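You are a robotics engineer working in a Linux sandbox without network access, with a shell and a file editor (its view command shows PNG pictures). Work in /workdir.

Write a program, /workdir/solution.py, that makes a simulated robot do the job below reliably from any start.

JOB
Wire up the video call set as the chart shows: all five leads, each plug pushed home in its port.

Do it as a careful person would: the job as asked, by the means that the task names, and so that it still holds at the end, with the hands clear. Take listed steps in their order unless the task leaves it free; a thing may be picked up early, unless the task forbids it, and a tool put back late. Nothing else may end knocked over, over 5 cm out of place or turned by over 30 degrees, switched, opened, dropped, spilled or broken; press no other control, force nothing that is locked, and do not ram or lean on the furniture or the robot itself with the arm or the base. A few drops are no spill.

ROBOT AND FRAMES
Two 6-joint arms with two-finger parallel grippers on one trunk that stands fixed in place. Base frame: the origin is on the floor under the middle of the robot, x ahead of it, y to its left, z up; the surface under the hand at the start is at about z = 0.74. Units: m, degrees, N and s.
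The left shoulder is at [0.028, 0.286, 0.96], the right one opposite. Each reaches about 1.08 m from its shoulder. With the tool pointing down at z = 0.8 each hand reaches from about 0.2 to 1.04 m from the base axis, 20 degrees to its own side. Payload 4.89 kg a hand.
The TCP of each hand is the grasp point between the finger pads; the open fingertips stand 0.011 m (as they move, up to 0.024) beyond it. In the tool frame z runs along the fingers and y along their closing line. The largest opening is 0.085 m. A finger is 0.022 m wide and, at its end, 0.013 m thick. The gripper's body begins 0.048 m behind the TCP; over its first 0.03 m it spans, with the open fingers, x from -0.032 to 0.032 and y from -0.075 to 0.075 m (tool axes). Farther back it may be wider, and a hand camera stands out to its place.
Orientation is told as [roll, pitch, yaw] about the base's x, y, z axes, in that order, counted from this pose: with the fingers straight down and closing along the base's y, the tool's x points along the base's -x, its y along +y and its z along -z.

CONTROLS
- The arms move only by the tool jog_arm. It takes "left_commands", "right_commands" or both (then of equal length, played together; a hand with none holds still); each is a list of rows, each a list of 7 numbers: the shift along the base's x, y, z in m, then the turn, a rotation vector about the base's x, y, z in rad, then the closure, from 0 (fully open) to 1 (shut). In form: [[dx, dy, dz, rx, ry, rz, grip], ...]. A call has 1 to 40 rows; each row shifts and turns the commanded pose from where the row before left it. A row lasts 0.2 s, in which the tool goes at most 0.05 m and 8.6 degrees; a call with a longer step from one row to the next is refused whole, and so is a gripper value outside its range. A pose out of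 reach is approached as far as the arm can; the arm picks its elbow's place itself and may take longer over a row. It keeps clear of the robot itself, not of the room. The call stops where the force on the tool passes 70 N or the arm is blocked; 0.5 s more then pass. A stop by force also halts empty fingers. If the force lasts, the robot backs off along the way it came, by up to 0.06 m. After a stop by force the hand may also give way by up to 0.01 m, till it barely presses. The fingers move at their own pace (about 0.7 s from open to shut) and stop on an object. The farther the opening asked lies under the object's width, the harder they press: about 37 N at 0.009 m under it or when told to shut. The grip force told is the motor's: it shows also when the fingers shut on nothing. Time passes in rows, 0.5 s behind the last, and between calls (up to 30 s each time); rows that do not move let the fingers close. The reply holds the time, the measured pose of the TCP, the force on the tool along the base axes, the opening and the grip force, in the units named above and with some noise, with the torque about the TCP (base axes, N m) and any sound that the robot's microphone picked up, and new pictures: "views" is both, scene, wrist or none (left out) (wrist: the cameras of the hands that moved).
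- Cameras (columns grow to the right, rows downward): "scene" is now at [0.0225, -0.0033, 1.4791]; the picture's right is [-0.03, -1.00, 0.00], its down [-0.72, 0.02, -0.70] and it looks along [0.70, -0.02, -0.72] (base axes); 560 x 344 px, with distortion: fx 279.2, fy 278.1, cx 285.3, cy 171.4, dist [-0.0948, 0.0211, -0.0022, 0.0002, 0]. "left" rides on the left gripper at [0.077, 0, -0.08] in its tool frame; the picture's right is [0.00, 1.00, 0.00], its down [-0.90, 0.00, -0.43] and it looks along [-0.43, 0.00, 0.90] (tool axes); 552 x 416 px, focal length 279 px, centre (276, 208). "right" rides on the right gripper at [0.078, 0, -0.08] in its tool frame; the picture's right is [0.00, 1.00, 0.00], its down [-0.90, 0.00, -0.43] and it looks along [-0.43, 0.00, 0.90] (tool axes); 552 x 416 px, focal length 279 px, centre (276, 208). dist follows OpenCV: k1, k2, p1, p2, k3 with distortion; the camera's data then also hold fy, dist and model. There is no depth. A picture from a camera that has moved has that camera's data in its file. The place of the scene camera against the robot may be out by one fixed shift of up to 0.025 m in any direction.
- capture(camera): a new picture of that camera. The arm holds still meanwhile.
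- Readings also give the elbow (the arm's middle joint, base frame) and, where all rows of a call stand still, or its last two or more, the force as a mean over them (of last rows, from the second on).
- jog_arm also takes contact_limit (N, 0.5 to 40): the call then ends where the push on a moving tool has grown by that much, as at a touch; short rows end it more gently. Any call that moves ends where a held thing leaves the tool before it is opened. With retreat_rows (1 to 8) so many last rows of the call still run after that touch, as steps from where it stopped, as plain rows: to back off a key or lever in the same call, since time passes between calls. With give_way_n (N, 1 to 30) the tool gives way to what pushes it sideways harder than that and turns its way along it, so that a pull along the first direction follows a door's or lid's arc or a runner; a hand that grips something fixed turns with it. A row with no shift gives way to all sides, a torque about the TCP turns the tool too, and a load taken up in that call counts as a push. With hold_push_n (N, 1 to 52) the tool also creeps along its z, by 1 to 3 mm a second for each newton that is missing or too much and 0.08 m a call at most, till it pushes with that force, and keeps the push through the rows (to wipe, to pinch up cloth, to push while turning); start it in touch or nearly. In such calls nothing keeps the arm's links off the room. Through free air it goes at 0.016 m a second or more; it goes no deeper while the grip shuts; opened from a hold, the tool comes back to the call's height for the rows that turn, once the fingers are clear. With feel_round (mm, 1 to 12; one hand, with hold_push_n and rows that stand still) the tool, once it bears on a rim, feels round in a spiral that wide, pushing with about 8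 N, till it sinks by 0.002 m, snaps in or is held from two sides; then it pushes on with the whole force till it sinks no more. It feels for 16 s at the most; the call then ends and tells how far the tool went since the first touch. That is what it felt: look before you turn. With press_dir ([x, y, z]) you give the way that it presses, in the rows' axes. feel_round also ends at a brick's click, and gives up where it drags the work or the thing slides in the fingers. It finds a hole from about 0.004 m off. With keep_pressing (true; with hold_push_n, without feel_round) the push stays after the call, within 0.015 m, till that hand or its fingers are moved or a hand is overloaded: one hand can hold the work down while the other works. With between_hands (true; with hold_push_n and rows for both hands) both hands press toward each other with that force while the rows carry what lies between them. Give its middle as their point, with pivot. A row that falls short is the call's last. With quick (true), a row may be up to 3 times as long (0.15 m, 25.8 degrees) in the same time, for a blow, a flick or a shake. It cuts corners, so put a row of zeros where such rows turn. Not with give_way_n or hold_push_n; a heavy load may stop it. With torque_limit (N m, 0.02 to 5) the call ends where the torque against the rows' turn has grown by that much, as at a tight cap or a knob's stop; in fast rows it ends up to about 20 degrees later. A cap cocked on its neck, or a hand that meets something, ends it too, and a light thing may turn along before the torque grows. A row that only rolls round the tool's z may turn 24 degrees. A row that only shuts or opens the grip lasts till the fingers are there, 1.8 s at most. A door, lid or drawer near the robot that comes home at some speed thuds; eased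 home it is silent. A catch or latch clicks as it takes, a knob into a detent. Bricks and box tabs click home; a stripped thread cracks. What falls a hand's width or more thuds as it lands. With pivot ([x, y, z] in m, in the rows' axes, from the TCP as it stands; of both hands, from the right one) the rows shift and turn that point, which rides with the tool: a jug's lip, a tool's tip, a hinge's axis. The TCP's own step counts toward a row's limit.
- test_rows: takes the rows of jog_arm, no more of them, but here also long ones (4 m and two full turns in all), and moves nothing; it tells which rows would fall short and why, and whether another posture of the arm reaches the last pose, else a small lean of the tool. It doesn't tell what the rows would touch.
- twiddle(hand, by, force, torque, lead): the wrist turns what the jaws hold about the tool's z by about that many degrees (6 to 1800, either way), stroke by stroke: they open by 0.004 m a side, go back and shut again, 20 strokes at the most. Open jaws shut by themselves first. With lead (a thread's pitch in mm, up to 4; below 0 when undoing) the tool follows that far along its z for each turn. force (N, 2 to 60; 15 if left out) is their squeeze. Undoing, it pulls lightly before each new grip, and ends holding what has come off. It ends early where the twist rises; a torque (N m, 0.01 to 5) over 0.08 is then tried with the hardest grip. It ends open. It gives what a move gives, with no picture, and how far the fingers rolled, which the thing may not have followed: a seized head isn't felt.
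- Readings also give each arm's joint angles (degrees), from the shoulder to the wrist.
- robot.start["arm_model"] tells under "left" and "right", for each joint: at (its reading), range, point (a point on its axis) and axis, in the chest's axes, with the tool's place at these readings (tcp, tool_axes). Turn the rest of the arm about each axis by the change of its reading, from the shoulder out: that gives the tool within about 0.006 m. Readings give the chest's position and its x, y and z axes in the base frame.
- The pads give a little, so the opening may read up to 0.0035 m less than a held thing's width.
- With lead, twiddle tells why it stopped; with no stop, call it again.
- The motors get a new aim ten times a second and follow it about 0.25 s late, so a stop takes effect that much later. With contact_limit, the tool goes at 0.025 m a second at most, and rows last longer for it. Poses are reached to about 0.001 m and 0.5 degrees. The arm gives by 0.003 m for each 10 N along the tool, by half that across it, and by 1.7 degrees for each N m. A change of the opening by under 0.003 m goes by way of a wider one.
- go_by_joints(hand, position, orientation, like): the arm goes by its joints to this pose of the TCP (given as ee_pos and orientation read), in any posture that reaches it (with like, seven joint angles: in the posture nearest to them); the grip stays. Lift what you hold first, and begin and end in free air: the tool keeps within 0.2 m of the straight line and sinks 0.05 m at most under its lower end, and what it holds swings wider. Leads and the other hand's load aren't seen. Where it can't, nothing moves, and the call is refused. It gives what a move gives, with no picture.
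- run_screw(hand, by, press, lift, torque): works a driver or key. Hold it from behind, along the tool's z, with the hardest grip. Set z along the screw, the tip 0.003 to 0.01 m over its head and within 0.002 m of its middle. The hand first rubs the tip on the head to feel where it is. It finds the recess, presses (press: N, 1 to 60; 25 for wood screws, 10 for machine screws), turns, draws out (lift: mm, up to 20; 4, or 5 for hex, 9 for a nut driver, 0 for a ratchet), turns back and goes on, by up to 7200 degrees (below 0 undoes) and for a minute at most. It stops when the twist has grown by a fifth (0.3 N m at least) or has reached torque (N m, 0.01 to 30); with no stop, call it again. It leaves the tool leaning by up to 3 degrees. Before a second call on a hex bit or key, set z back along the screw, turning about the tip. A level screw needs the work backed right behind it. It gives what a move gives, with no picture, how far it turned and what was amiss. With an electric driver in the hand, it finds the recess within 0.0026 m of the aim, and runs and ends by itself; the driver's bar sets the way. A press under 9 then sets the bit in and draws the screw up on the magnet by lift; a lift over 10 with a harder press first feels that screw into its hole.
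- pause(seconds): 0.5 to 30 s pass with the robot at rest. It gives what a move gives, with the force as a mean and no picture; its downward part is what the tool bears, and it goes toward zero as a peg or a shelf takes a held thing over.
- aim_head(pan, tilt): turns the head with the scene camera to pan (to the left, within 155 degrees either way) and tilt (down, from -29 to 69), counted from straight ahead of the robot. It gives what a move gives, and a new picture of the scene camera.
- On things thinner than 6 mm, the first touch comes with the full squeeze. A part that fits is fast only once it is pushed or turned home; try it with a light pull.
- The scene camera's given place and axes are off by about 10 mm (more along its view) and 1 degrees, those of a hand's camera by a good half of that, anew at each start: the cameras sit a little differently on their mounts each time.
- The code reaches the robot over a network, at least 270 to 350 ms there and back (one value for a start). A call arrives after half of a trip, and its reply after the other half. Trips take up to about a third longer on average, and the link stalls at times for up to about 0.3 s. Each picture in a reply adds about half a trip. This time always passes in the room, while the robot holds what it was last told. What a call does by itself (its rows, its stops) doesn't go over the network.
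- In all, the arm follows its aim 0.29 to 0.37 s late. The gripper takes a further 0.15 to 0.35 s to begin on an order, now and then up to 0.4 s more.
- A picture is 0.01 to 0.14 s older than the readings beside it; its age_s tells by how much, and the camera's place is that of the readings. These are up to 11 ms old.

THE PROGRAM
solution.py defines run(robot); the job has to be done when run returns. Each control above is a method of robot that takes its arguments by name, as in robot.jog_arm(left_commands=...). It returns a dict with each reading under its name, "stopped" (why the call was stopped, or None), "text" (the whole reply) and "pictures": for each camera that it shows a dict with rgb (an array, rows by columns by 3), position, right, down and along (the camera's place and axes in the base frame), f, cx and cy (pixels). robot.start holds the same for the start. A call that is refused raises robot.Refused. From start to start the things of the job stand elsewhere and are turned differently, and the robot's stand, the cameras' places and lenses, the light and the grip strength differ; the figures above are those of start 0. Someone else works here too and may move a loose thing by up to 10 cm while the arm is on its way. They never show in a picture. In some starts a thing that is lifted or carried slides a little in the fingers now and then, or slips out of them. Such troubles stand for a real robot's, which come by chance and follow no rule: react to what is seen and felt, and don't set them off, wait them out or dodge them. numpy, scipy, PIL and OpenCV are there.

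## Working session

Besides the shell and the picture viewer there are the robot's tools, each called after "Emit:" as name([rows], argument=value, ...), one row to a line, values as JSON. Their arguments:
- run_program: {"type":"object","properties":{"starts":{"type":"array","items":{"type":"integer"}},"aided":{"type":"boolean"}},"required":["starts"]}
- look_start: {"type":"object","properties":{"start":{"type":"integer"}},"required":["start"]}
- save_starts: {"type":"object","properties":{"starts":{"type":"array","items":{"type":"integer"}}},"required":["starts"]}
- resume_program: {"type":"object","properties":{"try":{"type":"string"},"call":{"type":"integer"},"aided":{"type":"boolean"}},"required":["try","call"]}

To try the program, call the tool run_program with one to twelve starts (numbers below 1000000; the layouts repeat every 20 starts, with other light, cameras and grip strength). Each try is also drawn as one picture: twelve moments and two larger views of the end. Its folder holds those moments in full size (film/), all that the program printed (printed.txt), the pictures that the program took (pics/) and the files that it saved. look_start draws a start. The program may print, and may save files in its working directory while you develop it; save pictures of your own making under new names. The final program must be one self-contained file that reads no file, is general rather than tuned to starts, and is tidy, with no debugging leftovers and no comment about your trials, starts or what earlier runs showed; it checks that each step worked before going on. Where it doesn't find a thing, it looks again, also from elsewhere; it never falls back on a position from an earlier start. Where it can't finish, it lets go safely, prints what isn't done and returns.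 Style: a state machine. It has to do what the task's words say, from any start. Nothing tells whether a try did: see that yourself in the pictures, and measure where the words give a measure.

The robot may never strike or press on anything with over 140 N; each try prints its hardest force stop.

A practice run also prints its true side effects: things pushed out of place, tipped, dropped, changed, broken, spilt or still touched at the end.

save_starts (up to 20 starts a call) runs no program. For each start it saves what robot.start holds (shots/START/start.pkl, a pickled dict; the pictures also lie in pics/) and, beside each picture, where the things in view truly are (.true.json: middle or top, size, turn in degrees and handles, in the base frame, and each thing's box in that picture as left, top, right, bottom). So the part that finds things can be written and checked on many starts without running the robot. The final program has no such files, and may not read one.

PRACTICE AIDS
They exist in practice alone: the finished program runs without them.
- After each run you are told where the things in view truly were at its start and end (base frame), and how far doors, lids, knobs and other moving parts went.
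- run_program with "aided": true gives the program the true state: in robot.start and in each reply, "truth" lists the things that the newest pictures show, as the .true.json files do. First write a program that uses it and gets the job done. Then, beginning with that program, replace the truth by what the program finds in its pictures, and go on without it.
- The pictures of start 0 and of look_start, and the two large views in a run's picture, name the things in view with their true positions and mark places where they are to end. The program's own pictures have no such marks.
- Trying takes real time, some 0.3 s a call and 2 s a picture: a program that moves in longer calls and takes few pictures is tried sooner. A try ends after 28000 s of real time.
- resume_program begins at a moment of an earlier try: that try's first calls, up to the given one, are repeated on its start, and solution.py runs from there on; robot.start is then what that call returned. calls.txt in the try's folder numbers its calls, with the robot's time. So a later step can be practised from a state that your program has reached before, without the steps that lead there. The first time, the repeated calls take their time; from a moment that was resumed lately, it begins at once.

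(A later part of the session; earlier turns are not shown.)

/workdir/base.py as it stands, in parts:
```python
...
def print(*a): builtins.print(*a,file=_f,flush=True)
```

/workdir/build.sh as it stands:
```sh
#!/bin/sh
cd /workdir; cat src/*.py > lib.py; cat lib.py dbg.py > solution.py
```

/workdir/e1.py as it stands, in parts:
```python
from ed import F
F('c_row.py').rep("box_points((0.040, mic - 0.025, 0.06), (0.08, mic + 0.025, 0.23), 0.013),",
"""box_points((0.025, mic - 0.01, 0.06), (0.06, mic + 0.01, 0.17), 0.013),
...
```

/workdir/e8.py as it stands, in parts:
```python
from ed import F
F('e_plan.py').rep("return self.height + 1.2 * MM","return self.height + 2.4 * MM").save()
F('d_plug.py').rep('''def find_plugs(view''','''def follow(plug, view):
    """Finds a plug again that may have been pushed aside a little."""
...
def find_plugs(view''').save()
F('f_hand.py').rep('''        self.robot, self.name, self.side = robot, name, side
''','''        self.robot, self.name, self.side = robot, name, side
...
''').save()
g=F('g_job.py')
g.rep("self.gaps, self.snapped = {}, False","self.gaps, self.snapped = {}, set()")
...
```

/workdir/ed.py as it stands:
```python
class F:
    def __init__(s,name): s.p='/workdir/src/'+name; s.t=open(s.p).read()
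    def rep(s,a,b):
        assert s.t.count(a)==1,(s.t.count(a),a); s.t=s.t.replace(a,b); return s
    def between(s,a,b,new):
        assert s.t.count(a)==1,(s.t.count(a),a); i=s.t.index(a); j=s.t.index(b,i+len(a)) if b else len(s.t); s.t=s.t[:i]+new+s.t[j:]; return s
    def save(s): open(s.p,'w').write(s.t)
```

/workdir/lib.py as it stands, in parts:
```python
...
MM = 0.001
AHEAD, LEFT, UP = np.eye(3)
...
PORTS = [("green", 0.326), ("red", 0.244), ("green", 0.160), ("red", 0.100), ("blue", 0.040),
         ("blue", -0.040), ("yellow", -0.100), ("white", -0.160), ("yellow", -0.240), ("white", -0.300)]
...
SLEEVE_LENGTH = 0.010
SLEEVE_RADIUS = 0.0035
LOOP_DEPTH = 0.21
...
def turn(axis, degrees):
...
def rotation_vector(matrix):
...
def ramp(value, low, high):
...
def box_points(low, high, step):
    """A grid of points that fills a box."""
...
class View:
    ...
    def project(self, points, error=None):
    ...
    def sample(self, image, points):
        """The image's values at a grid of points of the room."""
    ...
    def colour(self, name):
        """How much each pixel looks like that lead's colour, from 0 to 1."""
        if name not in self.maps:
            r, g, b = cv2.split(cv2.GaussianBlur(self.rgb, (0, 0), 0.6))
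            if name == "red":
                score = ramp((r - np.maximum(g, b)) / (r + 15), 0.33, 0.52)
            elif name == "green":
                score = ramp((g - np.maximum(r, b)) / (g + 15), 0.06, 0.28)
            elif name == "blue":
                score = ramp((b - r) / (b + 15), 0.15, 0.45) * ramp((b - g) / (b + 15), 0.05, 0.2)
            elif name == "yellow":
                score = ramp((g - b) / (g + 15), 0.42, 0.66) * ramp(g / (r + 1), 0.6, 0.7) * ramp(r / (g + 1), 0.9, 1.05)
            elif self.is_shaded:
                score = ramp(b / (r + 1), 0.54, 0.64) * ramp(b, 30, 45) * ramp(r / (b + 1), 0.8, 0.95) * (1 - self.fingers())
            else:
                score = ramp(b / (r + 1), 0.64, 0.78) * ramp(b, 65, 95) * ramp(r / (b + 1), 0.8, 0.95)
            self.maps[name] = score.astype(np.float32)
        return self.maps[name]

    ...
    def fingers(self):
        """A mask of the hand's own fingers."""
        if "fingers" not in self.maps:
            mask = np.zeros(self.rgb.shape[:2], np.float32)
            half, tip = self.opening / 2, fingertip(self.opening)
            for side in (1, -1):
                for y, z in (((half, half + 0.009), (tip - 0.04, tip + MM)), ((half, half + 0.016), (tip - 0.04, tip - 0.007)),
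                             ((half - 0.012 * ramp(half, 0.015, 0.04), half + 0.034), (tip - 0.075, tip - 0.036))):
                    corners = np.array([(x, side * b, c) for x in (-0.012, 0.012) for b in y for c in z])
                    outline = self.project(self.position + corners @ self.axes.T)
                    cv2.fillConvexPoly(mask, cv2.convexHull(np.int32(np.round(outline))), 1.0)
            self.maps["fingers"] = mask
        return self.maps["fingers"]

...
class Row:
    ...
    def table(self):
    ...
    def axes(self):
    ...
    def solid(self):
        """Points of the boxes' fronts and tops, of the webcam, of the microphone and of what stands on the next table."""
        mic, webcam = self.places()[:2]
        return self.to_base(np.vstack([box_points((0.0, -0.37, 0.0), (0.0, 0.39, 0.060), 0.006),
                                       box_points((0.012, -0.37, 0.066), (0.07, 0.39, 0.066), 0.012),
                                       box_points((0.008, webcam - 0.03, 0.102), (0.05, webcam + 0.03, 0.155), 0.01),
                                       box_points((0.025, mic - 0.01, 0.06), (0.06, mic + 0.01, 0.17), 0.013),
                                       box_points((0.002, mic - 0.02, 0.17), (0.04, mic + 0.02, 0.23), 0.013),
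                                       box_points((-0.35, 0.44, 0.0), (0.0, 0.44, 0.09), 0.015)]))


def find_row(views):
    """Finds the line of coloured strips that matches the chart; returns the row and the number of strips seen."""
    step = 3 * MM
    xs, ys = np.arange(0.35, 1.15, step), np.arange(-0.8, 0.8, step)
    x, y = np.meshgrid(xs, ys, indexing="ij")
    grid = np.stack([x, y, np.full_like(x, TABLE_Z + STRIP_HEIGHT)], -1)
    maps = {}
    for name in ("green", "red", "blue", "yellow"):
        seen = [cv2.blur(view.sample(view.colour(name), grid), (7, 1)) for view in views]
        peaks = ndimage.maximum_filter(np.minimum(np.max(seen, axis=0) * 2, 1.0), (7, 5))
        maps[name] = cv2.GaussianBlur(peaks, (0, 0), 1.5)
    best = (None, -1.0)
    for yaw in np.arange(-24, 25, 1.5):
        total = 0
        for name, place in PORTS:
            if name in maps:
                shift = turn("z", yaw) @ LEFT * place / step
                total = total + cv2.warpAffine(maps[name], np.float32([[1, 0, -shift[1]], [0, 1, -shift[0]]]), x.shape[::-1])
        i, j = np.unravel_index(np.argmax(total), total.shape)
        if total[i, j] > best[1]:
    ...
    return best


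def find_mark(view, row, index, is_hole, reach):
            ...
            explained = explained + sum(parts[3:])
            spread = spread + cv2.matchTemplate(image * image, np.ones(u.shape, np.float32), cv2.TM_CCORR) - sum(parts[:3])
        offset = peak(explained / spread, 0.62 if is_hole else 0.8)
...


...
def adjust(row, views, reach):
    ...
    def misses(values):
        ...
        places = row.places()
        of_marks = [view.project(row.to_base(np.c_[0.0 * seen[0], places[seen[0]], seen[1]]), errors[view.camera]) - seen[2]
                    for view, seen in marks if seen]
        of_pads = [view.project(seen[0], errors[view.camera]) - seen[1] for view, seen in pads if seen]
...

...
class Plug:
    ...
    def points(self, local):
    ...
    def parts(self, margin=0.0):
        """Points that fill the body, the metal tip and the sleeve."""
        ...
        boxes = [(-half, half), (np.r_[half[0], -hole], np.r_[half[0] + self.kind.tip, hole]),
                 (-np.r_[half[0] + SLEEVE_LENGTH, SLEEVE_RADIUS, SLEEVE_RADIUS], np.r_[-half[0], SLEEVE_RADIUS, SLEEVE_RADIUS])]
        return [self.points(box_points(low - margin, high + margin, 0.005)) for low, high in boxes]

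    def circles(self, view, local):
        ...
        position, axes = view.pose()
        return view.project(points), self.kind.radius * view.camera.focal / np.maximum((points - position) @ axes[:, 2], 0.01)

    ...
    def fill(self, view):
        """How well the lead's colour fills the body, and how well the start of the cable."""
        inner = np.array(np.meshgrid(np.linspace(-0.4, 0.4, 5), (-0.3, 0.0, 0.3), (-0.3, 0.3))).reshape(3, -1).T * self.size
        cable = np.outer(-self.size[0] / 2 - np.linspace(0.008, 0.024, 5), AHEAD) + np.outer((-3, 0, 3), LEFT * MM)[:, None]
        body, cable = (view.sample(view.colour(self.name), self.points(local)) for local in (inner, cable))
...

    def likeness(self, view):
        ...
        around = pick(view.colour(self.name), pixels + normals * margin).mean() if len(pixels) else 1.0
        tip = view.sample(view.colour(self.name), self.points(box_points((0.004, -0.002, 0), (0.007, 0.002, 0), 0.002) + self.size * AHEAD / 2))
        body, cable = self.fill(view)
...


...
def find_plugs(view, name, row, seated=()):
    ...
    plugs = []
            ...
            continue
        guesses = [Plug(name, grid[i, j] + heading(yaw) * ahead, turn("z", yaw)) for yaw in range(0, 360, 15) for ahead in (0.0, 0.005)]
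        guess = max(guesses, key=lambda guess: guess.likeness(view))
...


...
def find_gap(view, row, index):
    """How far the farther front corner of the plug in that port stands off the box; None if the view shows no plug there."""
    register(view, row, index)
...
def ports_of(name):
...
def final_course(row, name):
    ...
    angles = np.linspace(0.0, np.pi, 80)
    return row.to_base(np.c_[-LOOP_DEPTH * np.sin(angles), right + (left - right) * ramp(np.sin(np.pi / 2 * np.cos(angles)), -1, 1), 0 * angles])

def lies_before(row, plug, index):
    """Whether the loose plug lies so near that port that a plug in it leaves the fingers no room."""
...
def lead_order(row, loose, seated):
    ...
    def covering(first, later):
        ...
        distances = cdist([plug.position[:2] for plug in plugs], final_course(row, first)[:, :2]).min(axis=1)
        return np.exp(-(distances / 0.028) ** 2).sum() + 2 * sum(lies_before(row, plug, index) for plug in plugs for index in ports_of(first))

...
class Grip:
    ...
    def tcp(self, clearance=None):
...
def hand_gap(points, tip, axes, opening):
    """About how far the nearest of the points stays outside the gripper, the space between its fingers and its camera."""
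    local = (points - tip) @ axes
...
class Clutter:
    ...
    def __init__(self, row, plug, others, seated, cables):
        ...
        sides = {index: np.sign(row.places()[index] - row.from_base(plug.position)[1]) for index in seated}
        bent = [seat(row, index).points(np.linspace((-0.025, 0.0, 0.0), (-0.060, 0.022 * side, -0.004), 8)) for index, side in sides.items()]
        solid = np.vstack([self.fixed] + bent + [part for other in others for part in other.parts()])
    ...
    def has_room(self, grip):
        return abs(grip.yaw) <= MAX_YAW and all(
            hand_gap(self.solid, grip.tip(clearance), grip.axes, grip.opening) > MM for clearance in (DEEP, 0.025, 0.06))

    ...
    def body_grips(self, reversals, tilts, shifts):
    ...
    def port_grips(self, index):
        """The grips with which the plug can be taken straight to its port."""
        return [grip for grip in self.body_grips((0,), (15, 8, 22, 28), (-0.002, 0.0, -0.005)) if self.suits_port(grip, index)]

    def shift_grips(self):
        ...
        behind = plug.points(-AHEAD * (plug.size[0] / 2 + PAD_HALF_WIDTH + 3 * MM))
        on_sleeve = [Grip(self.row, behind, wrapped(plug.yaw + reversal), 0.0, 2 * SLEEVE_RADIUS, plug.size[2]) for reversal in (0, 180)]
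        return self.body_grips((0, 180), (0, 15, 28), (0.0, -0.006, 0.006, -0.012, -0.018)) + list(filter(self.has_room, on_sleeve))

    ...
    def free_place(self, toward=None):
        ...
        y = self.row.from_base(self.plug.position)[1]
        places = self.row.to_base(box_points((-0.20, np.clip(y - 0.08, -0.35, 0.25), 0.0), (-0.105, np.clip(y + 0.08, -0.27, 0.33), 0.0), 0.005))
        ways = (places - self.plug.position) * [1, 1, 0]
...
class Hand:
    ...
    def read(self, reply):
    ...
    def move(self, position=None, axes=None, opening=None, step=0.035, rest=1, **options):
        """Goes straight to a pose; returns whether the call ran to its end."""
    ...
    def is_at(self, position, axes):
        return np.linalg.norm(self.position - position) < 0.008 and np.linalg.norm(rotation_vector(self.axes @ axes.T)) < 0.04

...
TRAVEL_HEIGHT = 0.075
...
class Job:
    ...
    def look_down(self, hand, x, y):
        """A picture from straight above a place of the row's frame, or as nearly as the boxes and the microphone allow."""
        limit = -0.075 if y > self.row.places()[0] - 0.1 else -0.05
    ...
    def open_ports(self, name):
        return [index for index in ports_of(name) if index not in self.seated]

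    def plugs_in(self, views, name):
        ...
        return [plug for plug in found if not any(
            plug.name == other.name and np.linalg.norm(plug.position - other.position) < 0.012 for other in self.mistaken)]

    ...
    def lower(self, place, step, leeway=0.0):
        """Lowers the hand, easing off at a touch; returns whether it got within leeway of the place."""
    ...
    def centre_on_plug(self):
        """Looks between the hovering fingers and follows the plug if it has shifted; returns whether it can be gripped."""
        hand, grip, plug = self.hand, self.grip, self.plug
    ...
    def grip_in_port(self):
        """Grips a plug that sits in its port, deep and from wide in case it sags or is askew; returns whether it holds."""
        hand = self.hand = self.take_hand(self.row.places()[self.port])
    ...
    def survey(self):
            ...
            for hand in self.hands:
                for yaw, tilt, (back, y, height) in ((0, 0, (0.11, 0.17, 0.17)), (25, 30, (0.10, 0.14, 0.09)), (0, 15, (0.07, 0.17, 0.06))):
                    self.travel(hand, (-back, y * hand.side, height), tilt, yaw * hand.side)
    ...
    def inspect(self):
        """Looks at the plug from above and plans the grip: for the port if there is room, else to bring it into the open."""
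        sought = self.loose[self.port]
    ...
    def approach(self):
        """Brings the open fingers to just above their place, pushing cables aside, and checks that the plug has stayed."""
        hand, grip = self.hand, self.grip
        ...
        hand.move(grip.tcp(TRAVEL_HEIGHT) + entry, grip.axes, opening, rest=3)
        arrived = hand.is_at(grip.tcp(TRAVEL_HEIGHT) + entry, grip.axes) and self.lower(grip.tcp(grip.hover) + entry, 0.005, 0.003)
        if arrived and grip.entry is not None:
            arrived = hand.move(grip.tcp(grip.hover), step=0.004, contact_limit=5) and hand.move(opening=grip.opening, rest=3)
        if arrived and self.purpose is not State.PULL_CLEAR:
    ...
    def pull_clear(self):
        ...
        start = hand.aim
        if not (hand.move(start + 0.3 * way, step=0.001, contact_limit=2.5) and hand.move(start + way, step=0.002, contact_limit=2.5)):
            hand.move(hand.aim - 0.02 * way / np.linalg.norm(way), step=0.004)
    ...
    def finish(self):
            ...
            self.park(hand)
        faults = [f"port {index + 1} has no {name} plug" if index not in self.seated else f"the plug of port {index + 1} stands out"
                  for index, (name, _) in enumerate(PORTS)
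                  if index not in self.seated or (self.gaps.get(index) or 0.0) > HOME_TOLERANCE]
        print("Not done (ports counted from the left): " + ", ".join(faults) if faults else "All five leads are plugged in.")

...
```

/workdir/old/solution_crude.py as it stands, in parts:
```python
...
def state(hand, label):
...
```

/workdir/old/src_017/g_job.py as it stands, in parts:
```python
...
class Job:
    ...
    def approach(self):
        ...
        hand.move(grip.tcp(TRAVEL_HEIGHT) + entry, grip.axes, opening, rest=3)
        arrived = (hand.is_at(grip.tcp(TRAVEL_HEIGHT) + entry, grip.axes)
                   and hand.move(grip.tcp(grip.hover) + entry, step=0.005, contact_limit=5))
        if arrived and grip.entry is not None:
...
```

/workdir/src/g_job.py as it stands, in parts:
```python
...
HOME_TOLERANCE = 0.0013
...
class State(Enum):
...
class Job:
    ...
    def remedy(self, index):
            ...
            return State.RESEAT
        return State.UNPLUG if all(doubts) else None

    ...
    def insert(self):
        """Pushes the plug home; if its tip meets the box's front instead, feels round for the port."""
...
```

```bash
cd /workdir && cat > e9.py <<'EOF'
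from ed import F
def brk(f, a, b, indent):
    f.rep(a+' '+b, a+'\n'+' '*indent+b)
b=F('b_view.py')
b.rep("score = ramp((g - b) / (g + 15), 0.42, 0.66) * ramp(g / (r + 1), 0.6, 0.7) * ramp(r / (g + 1), 0.9, 1.05)",
      "score = (ramp((g - b) / (g + 15), 0.42, 0.66) * ramp(g / (r + 1), 0.6, 0.7)\n                         * ramp(r / (g + 1), 0.9, 1.05))")
b.rep("score = ramp(b / (r + 1), 0.54, 0.64) * ramp(b, 30, 45) * ramp(r / (b + 1), 0.8, 0.95) * (1 - self.fingers())",
      "score = (ramp(b / (r + 1), 0.54, 0.64) * ramp(b, 30, 45) * ramp(r / (b + 1), 0.8, 0.95)\n                         * (1 - self.fingers()))")
brk(b,"(tip - 0.04, tip + MM)),","((half, half + 0.016)",29)
b.save()
c=F('c_row.py')
c.rep("Points of the boxes' fronts and tops, of the webcam, of the microphone and of what stands on the next table.","Points of the boxes' fronts and tops, the webcam, the microphone and what stands on the next table.")
brk(c,"[0, 1, -shift[0]]]),","x.shape[::-1])",47)
c.rep("spread = spread + cv2.matchTemplate(image * image, np.ones(u.shape, np.float32), cv2.TM_CCORR) - sum(parts[:3])",
      "spread = (spread + cv2.matchTemplate(image * image, np.ones(u.shape, np.float32), cv2.TM_CCORR)\n                      - sum(parts[:3]))")
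c.rep("errors[view.camera]) - seen[2]\n                    for view","errors[view.camera])\n                    - seen[2] for view")
c.save()
d=F('d_plug.py')
brk(d,"(-np.r_[half[0] + SLEEVE_LENGTH, SLEEVE_RADIUS, SLEEVE_RADIUS],","np.r_[-half[0], SLEEVE_RADIUS",18)
d.rep("return view.project(points), self.kind.radius * view.camera.focal / np.maximum((points - position) @ axes[:, 2], 0.01)",
      "return (view.project(points),\n                self.kind.radius * view.camera.focal / np.maximum((points - position) @ axes[:, 2], 0.01))")
d.rep("inner = np.array(np.meshgrid(np.linspace(-0.4, 0.4, 5), (-0.3, 0.0, 0.3), (-0.3, 0.3))).reshape(3, -1).T * self.size",
      "inner = (np.array(np.meshgrid(np.linspace(-0.4, 0.4, 5), (-0.3, 0.0, 0.3), (-0.3, 0.3))).reshape(3, -1).T\n                 * self.size)")
d.rep("cable = np.outer(-self.size[0] / 2 - np.linspace(0.008, 0.024, 5), AHEAD) + np.outer((-3, 0, 3), LEFT * MM)[:, None]",
      "cable = (np.outer(-self.size[0] / 2 - np.linspace(0.008, 0.024, 5), AHEAD)\n                 + np.outer((-3, 0, 3), LEFT * MM)[:, None])")
brk(d,"tip = view.sample(view.colour(self.name),","self.points(box_points((0.004",26)
brk(d,'turn("z", yaw))',"for yaw in range(0, 360, 15)",19)
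d.rep("How far the farther front corner of the plug in that port stands off the box; None if the view shows no plug there.","How far the farther front corner of the plug in that port stands off the box; None if no plug shows there.")
d.save()
e=F('e_plan.py')
brk(e,"np.c_[-LOOP_DEPTH * np.sin(angles),","right + (left",29)
e.rep("return np.exp(-(distances / 0.028) ** 2).sum() + 2 * sum(lies_before(row, plug, index) for plug in plugs for index in ports_of(first))",
      "return (np.exp(-(distances / 0.028) ** 2).sum()\n                + 2 * sum(lies_before(row, plug, index) for plug in plugs for index in ports_of(first)))")
e.rep("About how far the nearest of the points stays outside the gripper, the space between its fingers and its camera.","About how far the nearest point stays outside the gripper, the space between its fingers and its camera.")
brk(e,"0.022 * side, -0.004), 8))","for index, side",16)
brk(e,"grip.axes, grip.opening) > MM","for clearance in",12)
brk(e,"(-0.002, 0.0, -0.005))","if self.suits_port",16)
brk(e,"2 * SLEEVE_RADIUS, plug.size[2])","for reversal in (0, 180)]",21)
e.rep("return self.body_grips((0, 180), (0, 15, 28), (0.0, -0.006, 0.006, -0.012, -0.018)) + list(filter(self.has_room, on_sleeve))",
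      "return (self.body_grips((0, 180), (0, 15, 28), (0.0, -0.006, 0.006, -0.012, -0.018))\n                + list(filter(self.has_room, on_sleeve)))")
brk(e,"np.clip(y - 0.08, -0.35, 0.25), 0.0),","(-0.105",45)
e.save()
f=F('f_hand.py')
f.rep("return np.linalg.norm(self.position - position) < 0.008 and np.linalg.norm(rotation_vector(self.axes @ axes.T)) < 0.04",
      "return (np.linalg.norm(self.position - position) < 0.008\n                and np.linalg.norm(rotation_vector(self.axes @ axes.T)) < 0.04)")
f.save()
g=F('g_job.py')
g.rep("A picture from straight above a place of the row's frame, or as nearly as the boxes and the microphone allow.","A picture from above a place of the row's frame, as nearly as the boxes and the microphone allow.")
brk(g,"other.position) < 0.012","for other in self.mistaken",12)
g.rep("Looks between the hovering fingers and follows the plug if it has shifted; returns whether it can be gripped.","Looks between the hovering fingers and follows a shifted plug; returns whether it can be gripped.")
g.rep("Grips a plug that sits in its port, deep and from wide in case it sags or is askew; returns whether it holds.","Grips a plug in its port, deep and from wide in case it sags or is askew; returns whether it holds.")
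brk(g,"(25, 30, (0.10, 0.14, 0.09)),","(0, 15,",53)
g.rep("Looks at the plug from above and plans the grip: for the port if there is room, else to bring it into the open.","Looks at the plug from above and plans the grip: for the port if there is room, else to lay it free.")
g.rep("Brings the open fingers to just above their place, pushing cables aside, and checks that the plug has stayed.","Brings the open fingers just above their place, pushing cables aside, and checks that the plug is there.")
g.rep("arrived = hand.is_at(grip.tcp(TRAVEL_HEIGHT) + entry, grip.axes) and self.lower(grip.tcp(grip.hover) + entry, 0.005, 0.003)",
      "arrived = (hand.is_at(grip.tcp(TRAVEL_HEIGHT) + entry, grip.axes)\n                   and self.lower(grip.tcp(grip.hover) + entry, 0.005, 0.003))")
g.rep("arrived = hand.move(grip.tcp(grip.hover), step=0.004, contact_limit=5) and hand.move(opening=grip.opening, rest=3)",
      "arrived = (hand.move(grip.tcp(grip.hover), step=0.004, contact_limit=5)\n                       and hand.move(opening=grip.opening, rest=3))")
brk(g,"step=0.001, contact_limit=2.5)","and hand.move(start + way",16)
g.rep(''' if index not in self.seated else f"the plug of port {index + 1} stands out"
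                  for index, (name, _) in enumerate(PORTS)''',''' if index not in self.seated
                  else f"the plug of port {index + 1} stands out" for index, (name, _) in enumerate(PORTS)''')
brk(g,'", ".join(faults) if faults','else "All five',14)
g.save()
EOF
python3 e9.py && ./build.sh && awk 'length>120' lib.py; python3 - <<'EOF'
import ast
def norm(p):
    t=ast.parse(open(p).read())
    for n in ast.walk(t):
        if isinstance(n,(ast.FunctionDef,ast.ClassDef,ast.Module)) and ast.get_docstring(n): n.body=n.body[1:]
    return ast.dump(t)
print(norm('/workdir/lib.py')==norm('/workdir/old/lib_021.py'))
EOF
sed -n '/^class Job/,$p' lib.py | sed -n '1,30p;195,470p'
```

```text
True
class Job:
    """The state machine. Each state has a method of its name, which returns the next state."""

    def __init__(self, robot):
        self.robot = robot
        self.hands = [Hand(robot, "left", 1), Hand(robot, "right", -1)]
        self.row = None
        self.seated, self.loose, self.overviews = set(), {}, {}
        self.last_seen = {index: place for index, (_, place) in enumerate(PORTS)}
        self.tried, self.pushed_again, self.mistaken, self.rounds = {}, Counter(), [], 0
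        self.gaps, self.snapped = {}, set()
        # The lead in turn, and the plug in work: who takes it where and how, what follows the grasp, and how it then
        # sits in the tool frame. A plug of another lead is only taken out of the way.
        self.lead = self.hand = self.port = self.plug = self.grip = self.around = self.purpose = self.held = None

    def run(self):
        state = State.SURVEY
        while state is not State.FINISH:
            try:
                state = getattr(self, state.name.lower())()
            except self.robot.Refused as refusal:
                print("A call was refused:", refusal)
                self.rounds += MAX_ROUNDS // 4
                state = State.SET_DOWN if self.held and state is not State.SET_DOWN else State.OVERVIEW
        self.finish()

    # ------------------------------------------------------------ moves and looks

    def travel(self, hand, place, tilt, yaw=0.0):
        """Brings the open, empty hand to a place of the row's frame, high enough over all plugs."""
    def survey(self):
        """Finds the row of boxes, and measures it and the cameras' mounts from several sides."""
        for x, z in ((0.55, 1.0), (0.48, 1.05), (0.60, 1.05)):
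            views = []
            for hand in self.hands:
                hand.move(np.array([x, 0.2 * hand.side, z]), tool_axes(0.0, 22.0), FULL_OPENING)
                views.append(hand.look())
                place_camera(views[-1])
            row, strips = find_row(views)
            if strips < 4.0 or len(adjust(row, views, 0.015)) < 5:
                continue
            self.row = row
            for hand in self.hands:
                for yaw, tilt, (back, y, height) in ((0, 0, (0.11, 0.17, 0.17)), (25, 30, (0.10, 0.14, 0.09)),
                                                     (0, 15, (0.07, 0.17, 0.06))):
                    self.travel(hand, (-back, y * hand.side, height), tilt, yaw * hand.side)
                    views.append(hand.look())
                self.park(hand)
            adjust(row, views, 0.004)
            misses = adjust(row, views, 0.002)
            if len(misses) >= 20 and np.median(abs(misses)) < 0.8:
                return State.OVERVIEW
        self.row = None
        return State.FINISH

    def overview(self):
        """Checks that the seated plugs are still in, finds the loose ones and picks the next."""
        self.rounds += 1
        if self.rounds > MAX_ROUNDS or self.row is None:
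            return State.FINISH
        for hand in sorted(self.hands, key=lambda hand: hand is not self.hand):
            self.travel(hand, (-0.10, 0.19 * hand.side, 0.235), -5.0)
            self.overviews[hand] = hand.look()
        for index in sorted(self.seated):
            in_view = max(min(seat(self.row, index).fill(view)) for view in self.overviews.values())
            if in_view < 0.3 and self.port_gap(index) is None:
                self.seated.remove(index)
        if len(self.seated) == len(PORTS):
            return State.FINAL_CHECK
        loose = self.loose = self.find_loose(False) or self.find_loose(True)
        if not loose:
            self.rounds, self.mistaken = self.rounds + 5, []
            return State.OVERVIEW
        order = lead_order(self.row, loose, self.seated)
        port = min(loose, key=lambda index: 7 * order.index(loose[index].name) + self.failures(loose[index])
                   + 3.5 * approaches_partner(self.row, loose, index))
        self.lead = loose[port].name
        in_way = [index for index, plug in loose.items() if plug.name != self.lead and self.failures(plug) < 5
                  and any(lies_before(self.row, plug, other) for other in self.open_ports(self.lead))]
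        self.port = in_way[0] if in_way else port
        return State.INSPECT

    def inspect(self):
        """Looks at the plug from above and plans the grip: for the port if there is room, else to lay it free."""
        sought = self.loose[self.port]
        x, y, _ = self.row.from_base(sought.position)
        self.hand = self.take_hand(y, self.row.places()[self.port])
        view = self.look_down(self.hand, x, y)
        fits = self.plugs_in([view], sought.name) + [locate(sought, view, self.row)]
        self.plug = max(fits, key=lambda plug: plug.quality * (np.linalg.norm(plug.position - sought.position) < 0.015))
        is_clear = self.plug.quality >= 0.45
        plug = self.loose[self.port] = self.plug if is_clear else sought
        over = sorted((index for index in self.seated if lies_before(self.row, plug, index)),
                      key=lambda index: abs(self.row.places()[index] - y))
        attempt = self.failures(plug)
        self.tried.setdefault(plug.name, []).append(plug.position)
        plans = [(State.UNPLUG, over if attempt < 2 else [], False)]
        if is_clear:
            clutter = self.around = self.clutter(plug, find_cables(view, self.row, plug, (0.002, 0.017, 0.032)))
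            to_port = clutter.port_grips(self.port) if plug.name == self.lead else []
            to_shift, on_cable = clutter.shift_grips(), clutter.cable_grips(view)
            plans = [(State.CARRY, to_port, False), (State.CARRY, to_port, True), (State.SET_DOWN, to_shift, False),
                     (State.UNPLUG, over, False), (State.SET_DOWN, to_shift, True), (State.PULL_CLEAR, on_cable, False),
                     (State.SET_DOWN, to_shift[::-1], True), (State.PULL_CLEAR, on_cable[3:], True)]
        plans = [plan for plan in plans if plan[1]]
        if not plans:
            self.mistaken.append(sought)
            return State.OVERVIEW
        self.purpose, grips, wary = plans[attempt % len(plans)]
        if self.purpose is State.UNPLUG:
            self.port = over[0]
            return State.UNPLUG
        if self.purpose is State.PULL_CLEAR:
            self.grip = grips[0]
            clutter.plan_entry(self.grip, clutter.cables)
        else:
            self.grip = clutter.best(grips, wary)
        return State.APPROACH

    def approach(self):
        """Brings the open fingers just above their place, pushing cables aside, and checks that the plug is there."""
        hand, grip = self.hand, self.grip
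        entry, opening = (np.zeros(3), grip.opening) if grip.entry is None else (grip.entry, 0.002)
        hand.move(grip.tcp(TRAVEL_HEIGHT) + entry, grip.axes, opening, rest=3)
        arrived = (hand.is_at(grip.tcp(TRAVEL_HEIGHT) + entry, grip.axes)
                   and self.lower(grip.tcp(grip.hover) + entry, 0.005, 0.003))
        if arrived and grip.entry is not None:
            arrived = (hand.move(grip.tcp(grip.hover), step=0.004, contact_limit=5)
                       and hand.move(opening=grip.opening, rest=3))
        if arrived and self.purpose is not State.PULL_CLEAR:
            arrived = self.centre_on_plug()
        return State.GRASP if arrived else self.give_up()

    def grasp(self):
        """Lowers and shuts the fingers, checks what they hold, and brings it out from under whatever hangs over it."""
        hand, grip, plug = self.hand, self.grip, self.plug
        if not self.lower(grip.tcp(), 0.003, grip.height - grip.clearance - 0.003):
            return self.give_up()
        hand.move(opening=0.0, rest=4)
        lying = turn("z", grip.yaw + 180.0 * (abs(wrapped(plug.yaw - grip.yaw)) > 90.0))
        middle = np.r_[plug.position[:2], self.row.table + plug.size[2] / 2]
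        self.held = Plug(plug.name, (middle - hand.aim) @ hand.aim_axes * [1, 0, 1], hand.aim_axes.T @ lying)
        if hand.width < 0.0015 or hand.width > grip.width + 0.0015:
            return self.let_go()
        if grip.exits:
            hand.move(hand.aim + UP * 0.007, step=0.004)
        for step in grip.exits:
            hand.move(hand.aim + step, step=0.005, contact_limit=4)
        return State.SET_DOWN if self.purpose is State.CARRY and not self.holds_plug() else self.purpose

    def carry(self):
        """Lifts the plug and brings it before its port."""
        hand, ahead = self.hand, heading(self.row.yaw)
        self.snapped.discard(self.port)
        self.pushed_again[self.port] = 0
        home, axes = self.home_pose()
        before = home - ahead * self.plug.kind.tip
        height = home[2] + CARRY_HEIGHT - PORT_HEIGHT
        for place, turned in ((np.r_[hand.aim[:2], height], None), (np.r_[(before - 0.025 * ahead)[:2], height], axes),
                              (before - 0.008 * ahead, axes)):
            if not (hand.move(place, turned, step=0.01, contact_limit=4) and self.holds_plug()):
                return State.SET_DOWN
        return State.INSERT

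    def is_latched(self, home):
        """Whether the plug has snapped in, or else is all the way in and withstands a light pull."""
        hand, ahead = self.hand, heading(self.row.yaw)
        if hand.heard_snap or (hand.position - home) @ ahead < -0.005:
            return hand.heard_snap
        for _ in range(14):
            hand.move(hand.aim - ahead * (0.6 * MM + 0.15 * MM * max(-hand.force @ ahead, 0.0)), rest=3)
            if hand.force @ ahead > 3.5:
                hand.move(hand.aim + ahead * 0.002)
                return True
            if (hand.position - home) @ ahead < -0.007:
                break
        return False

    def insert(self):
        """Pushes the plug home; if its tip meets the box's front instead, feels round for the port."""
        hand, ahead = self.hand, heading(self.row.yaw)
        home, _ = self.home_pose()
        hand.heard_snap = False
        hand.move(home + ahead * 0.008, step=0.002, rest=0, contact_limit=PUSH_FORCE)
        if self.is_latched(home):
            return State.RELEASE
        if self.holds_plug():
            hand.move(hand.aim - ahead * 0.002)
            hand.move(rest=2, feel_round=5, hold_push_n=PUSH_FORCE, press_dir=ahead.tolist())
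            if self.is_latched(home):
                return State.RELEASE
        self.seated.discard(self.port)
        hand.move(home - ahead * (self.plug.kind.tip + 0.025), step=0.004, contact_limit=12)
        return State.SET_DOWN

    def release(self):
        """Lets go of the plug in its port. One that has not snapped in may only be jammed, so it is checked at once."""
        if self.hand.heard_snap:
            self.snapped.add(self.port)
        self.seated.add(self.port)
        self.loose.pop(self.port, None)
        self.let_go()
        return State.OVERVIEW if self.port in self.snapped else self.remedy(self.port) or State.OVERVIEW

    def set_down(self):
        """Lays the plug on a free spot, heading for the boxes as nearly as the wrist allows, to be gripped anew."""
        hand, row = self.hand, self.row
        if hand.width < 0.002:
            return self.let_go()
        reversal = 0.0 if self.held.axes[0, 0] < 0 else np.copysign(180.0 - MAX_YAW, self.plug.yaw)
        place, axes = self.place_for(Plug(self.plug.name, self.free_place(), turn("z", row.yaw + reversal)))
        above = np.r_[place[:2], place[2] + 0.06]
        hand.move(np.r_[hand.aim[:2], above[2]], step=0.01, contact_limit=5)
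        hand.move(above, axes, step=0.01, contact_limit=5)
        self.lower(np.r_[hand.aim[:2], place[2]], 0.005)
        if self.purpose is State.SET_DOWN and abs(hand.width - self.grip.width) < 0.002:
            self.tried[self.plug.name] = []
        return self.let_go()

    def unplug(self):
        """Takes out a plug that hems in a loose one, to lay it aside till that one is gone."""
        self.plug = seat(self.row, self.port)
        if not self.grip_in_port():
            return self.let_go()
        way = -heading(self.row.yaw) * (self.plug.kind.tip + 0.012)
        if not self.hand.move(self.hand.aim + way, step=0.002, contact_limit=PUSH_FORCE):
            return self.let_go()
        self.seated.remove(self.port)
        return State.SET_DOWN

    def pull_clear(self):
        """Draws a hemmed-in plug into the open by its cable."""
        hand = self.hand
        way = (self.free_place((self.grip.point - self.plug.position) * [1, 1, 0]) - self.plug.position) * [1, 1, 0]
        hand.move(hand.aim + UP * 0.005, step=0.0025)
        start = hand.aim
        if not (hand.move(start + 0.3 * way, step=0.001, contact_limit=2.5)
                and hand.move(start + way, step=0.002, contact_limit=2.5)):
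            hand.move(hand.aim - 0.02 * way / np.linalg.norm(way), step=0.004)
        return self.let_go()

    def final_check(self):
        """Looks closely at every port."""
        return next(filter(None, map(self.remedy, range(len(PORTS)))), State.FINISH)

    def reseat(self):
        """Grips a plug that may not be home in its port, to push it again."""
        self.lead = self.plug.name
        return State.INSERT if self.grip_in_port() else self.let_go()

    def finish(self):
        """Takes the hands away and tells what isn't done."""
        if self.row is None:
            print("Not done: the row of boxes was not found, so no lead is plugged in.")
            return
        for hand in self.hands:
            self.park(hand)
        faults = [f"port {index + 1} has no {name} plug" if index not in self.seated
                  else f"the plug of port {index + 1} stands out" for index, (name, _) in enumerate(PORTS)
                  if index not in self.seated or (self.gaps.get(index) or 0.0) > HOME_TOLERANCE]
        print("Not done (ports counted from the left): " + ", ".join(faults) if faults
              else "All five leads are plugged in.")


def run(robot):
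    Job(robot).run()
```

```bash
cd /workdir && grep -h "^   gap" runs/01[789]*/dbg.txt runs/02*/dbg.txt | awk '{print $4}' | grep -v None | sort -n | awk '{a[NR]=$1} END{print NR; for(i=NR-40;i<=NR;i++) printf "%s ",a[i]; print ""}'; sed -n '/gap 9 #447/,$p' runs/020_start24/dbg.txt | head -8 | cut -c1-160; python3 - <<'EOF'
import sys; sys.path.insert(0,'/workdir')
from ed import F
g=F('g_job.py')
g.rep("return State.UNPLUG if all(doubts) else None","return State.UNPLUG if all(doubts) or gap > 3 * HOME_TOLERANCE else None")
g.rep('''            except self.robot.Refused as refusal:
                print("A call was refused:", refusal)''','''            except (self.robot.Refused, ValueError, cv2.error) as fault:
                print(f"The step {state.name} broke off:", fault)''')
g.save()
EOF
./build.sh
```

```text
508
0.6 0.6 0.6 0.6 0.7 0.7 0.7 0.7 0.8 0.8 0.8 0.8 0.8 0.9 0.9 0.9 0.9 0.9 0.9 0.9 0.9 1.0 1.0 1.0 1.1 1.2 1.3 1.4 1.4 1.6 1.7 2.0 2.1 3.8 3.8 4.9 5.0 5.0 5.0 5.2 5.6 
   gap 9 #447-452 2.1
final_check #427-452 -> RESEAT 
reseat #453-455 -> INSERT 
     #456 [-24.7 -300.5 43.9] F [-4.9 3.6 1.4] w12.1 stopped in row 6 (right hand): the force on the tool changed by as much as was asked; the 
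insert #456-461 -> RELEASE at [-1.6 0. -0.5] 
release #462-464 -> OVERVIEW 
overview #465-468 -> FINAL_CHECK seated 0123456789 | 
   gap 0 #469-470 -0.0
```

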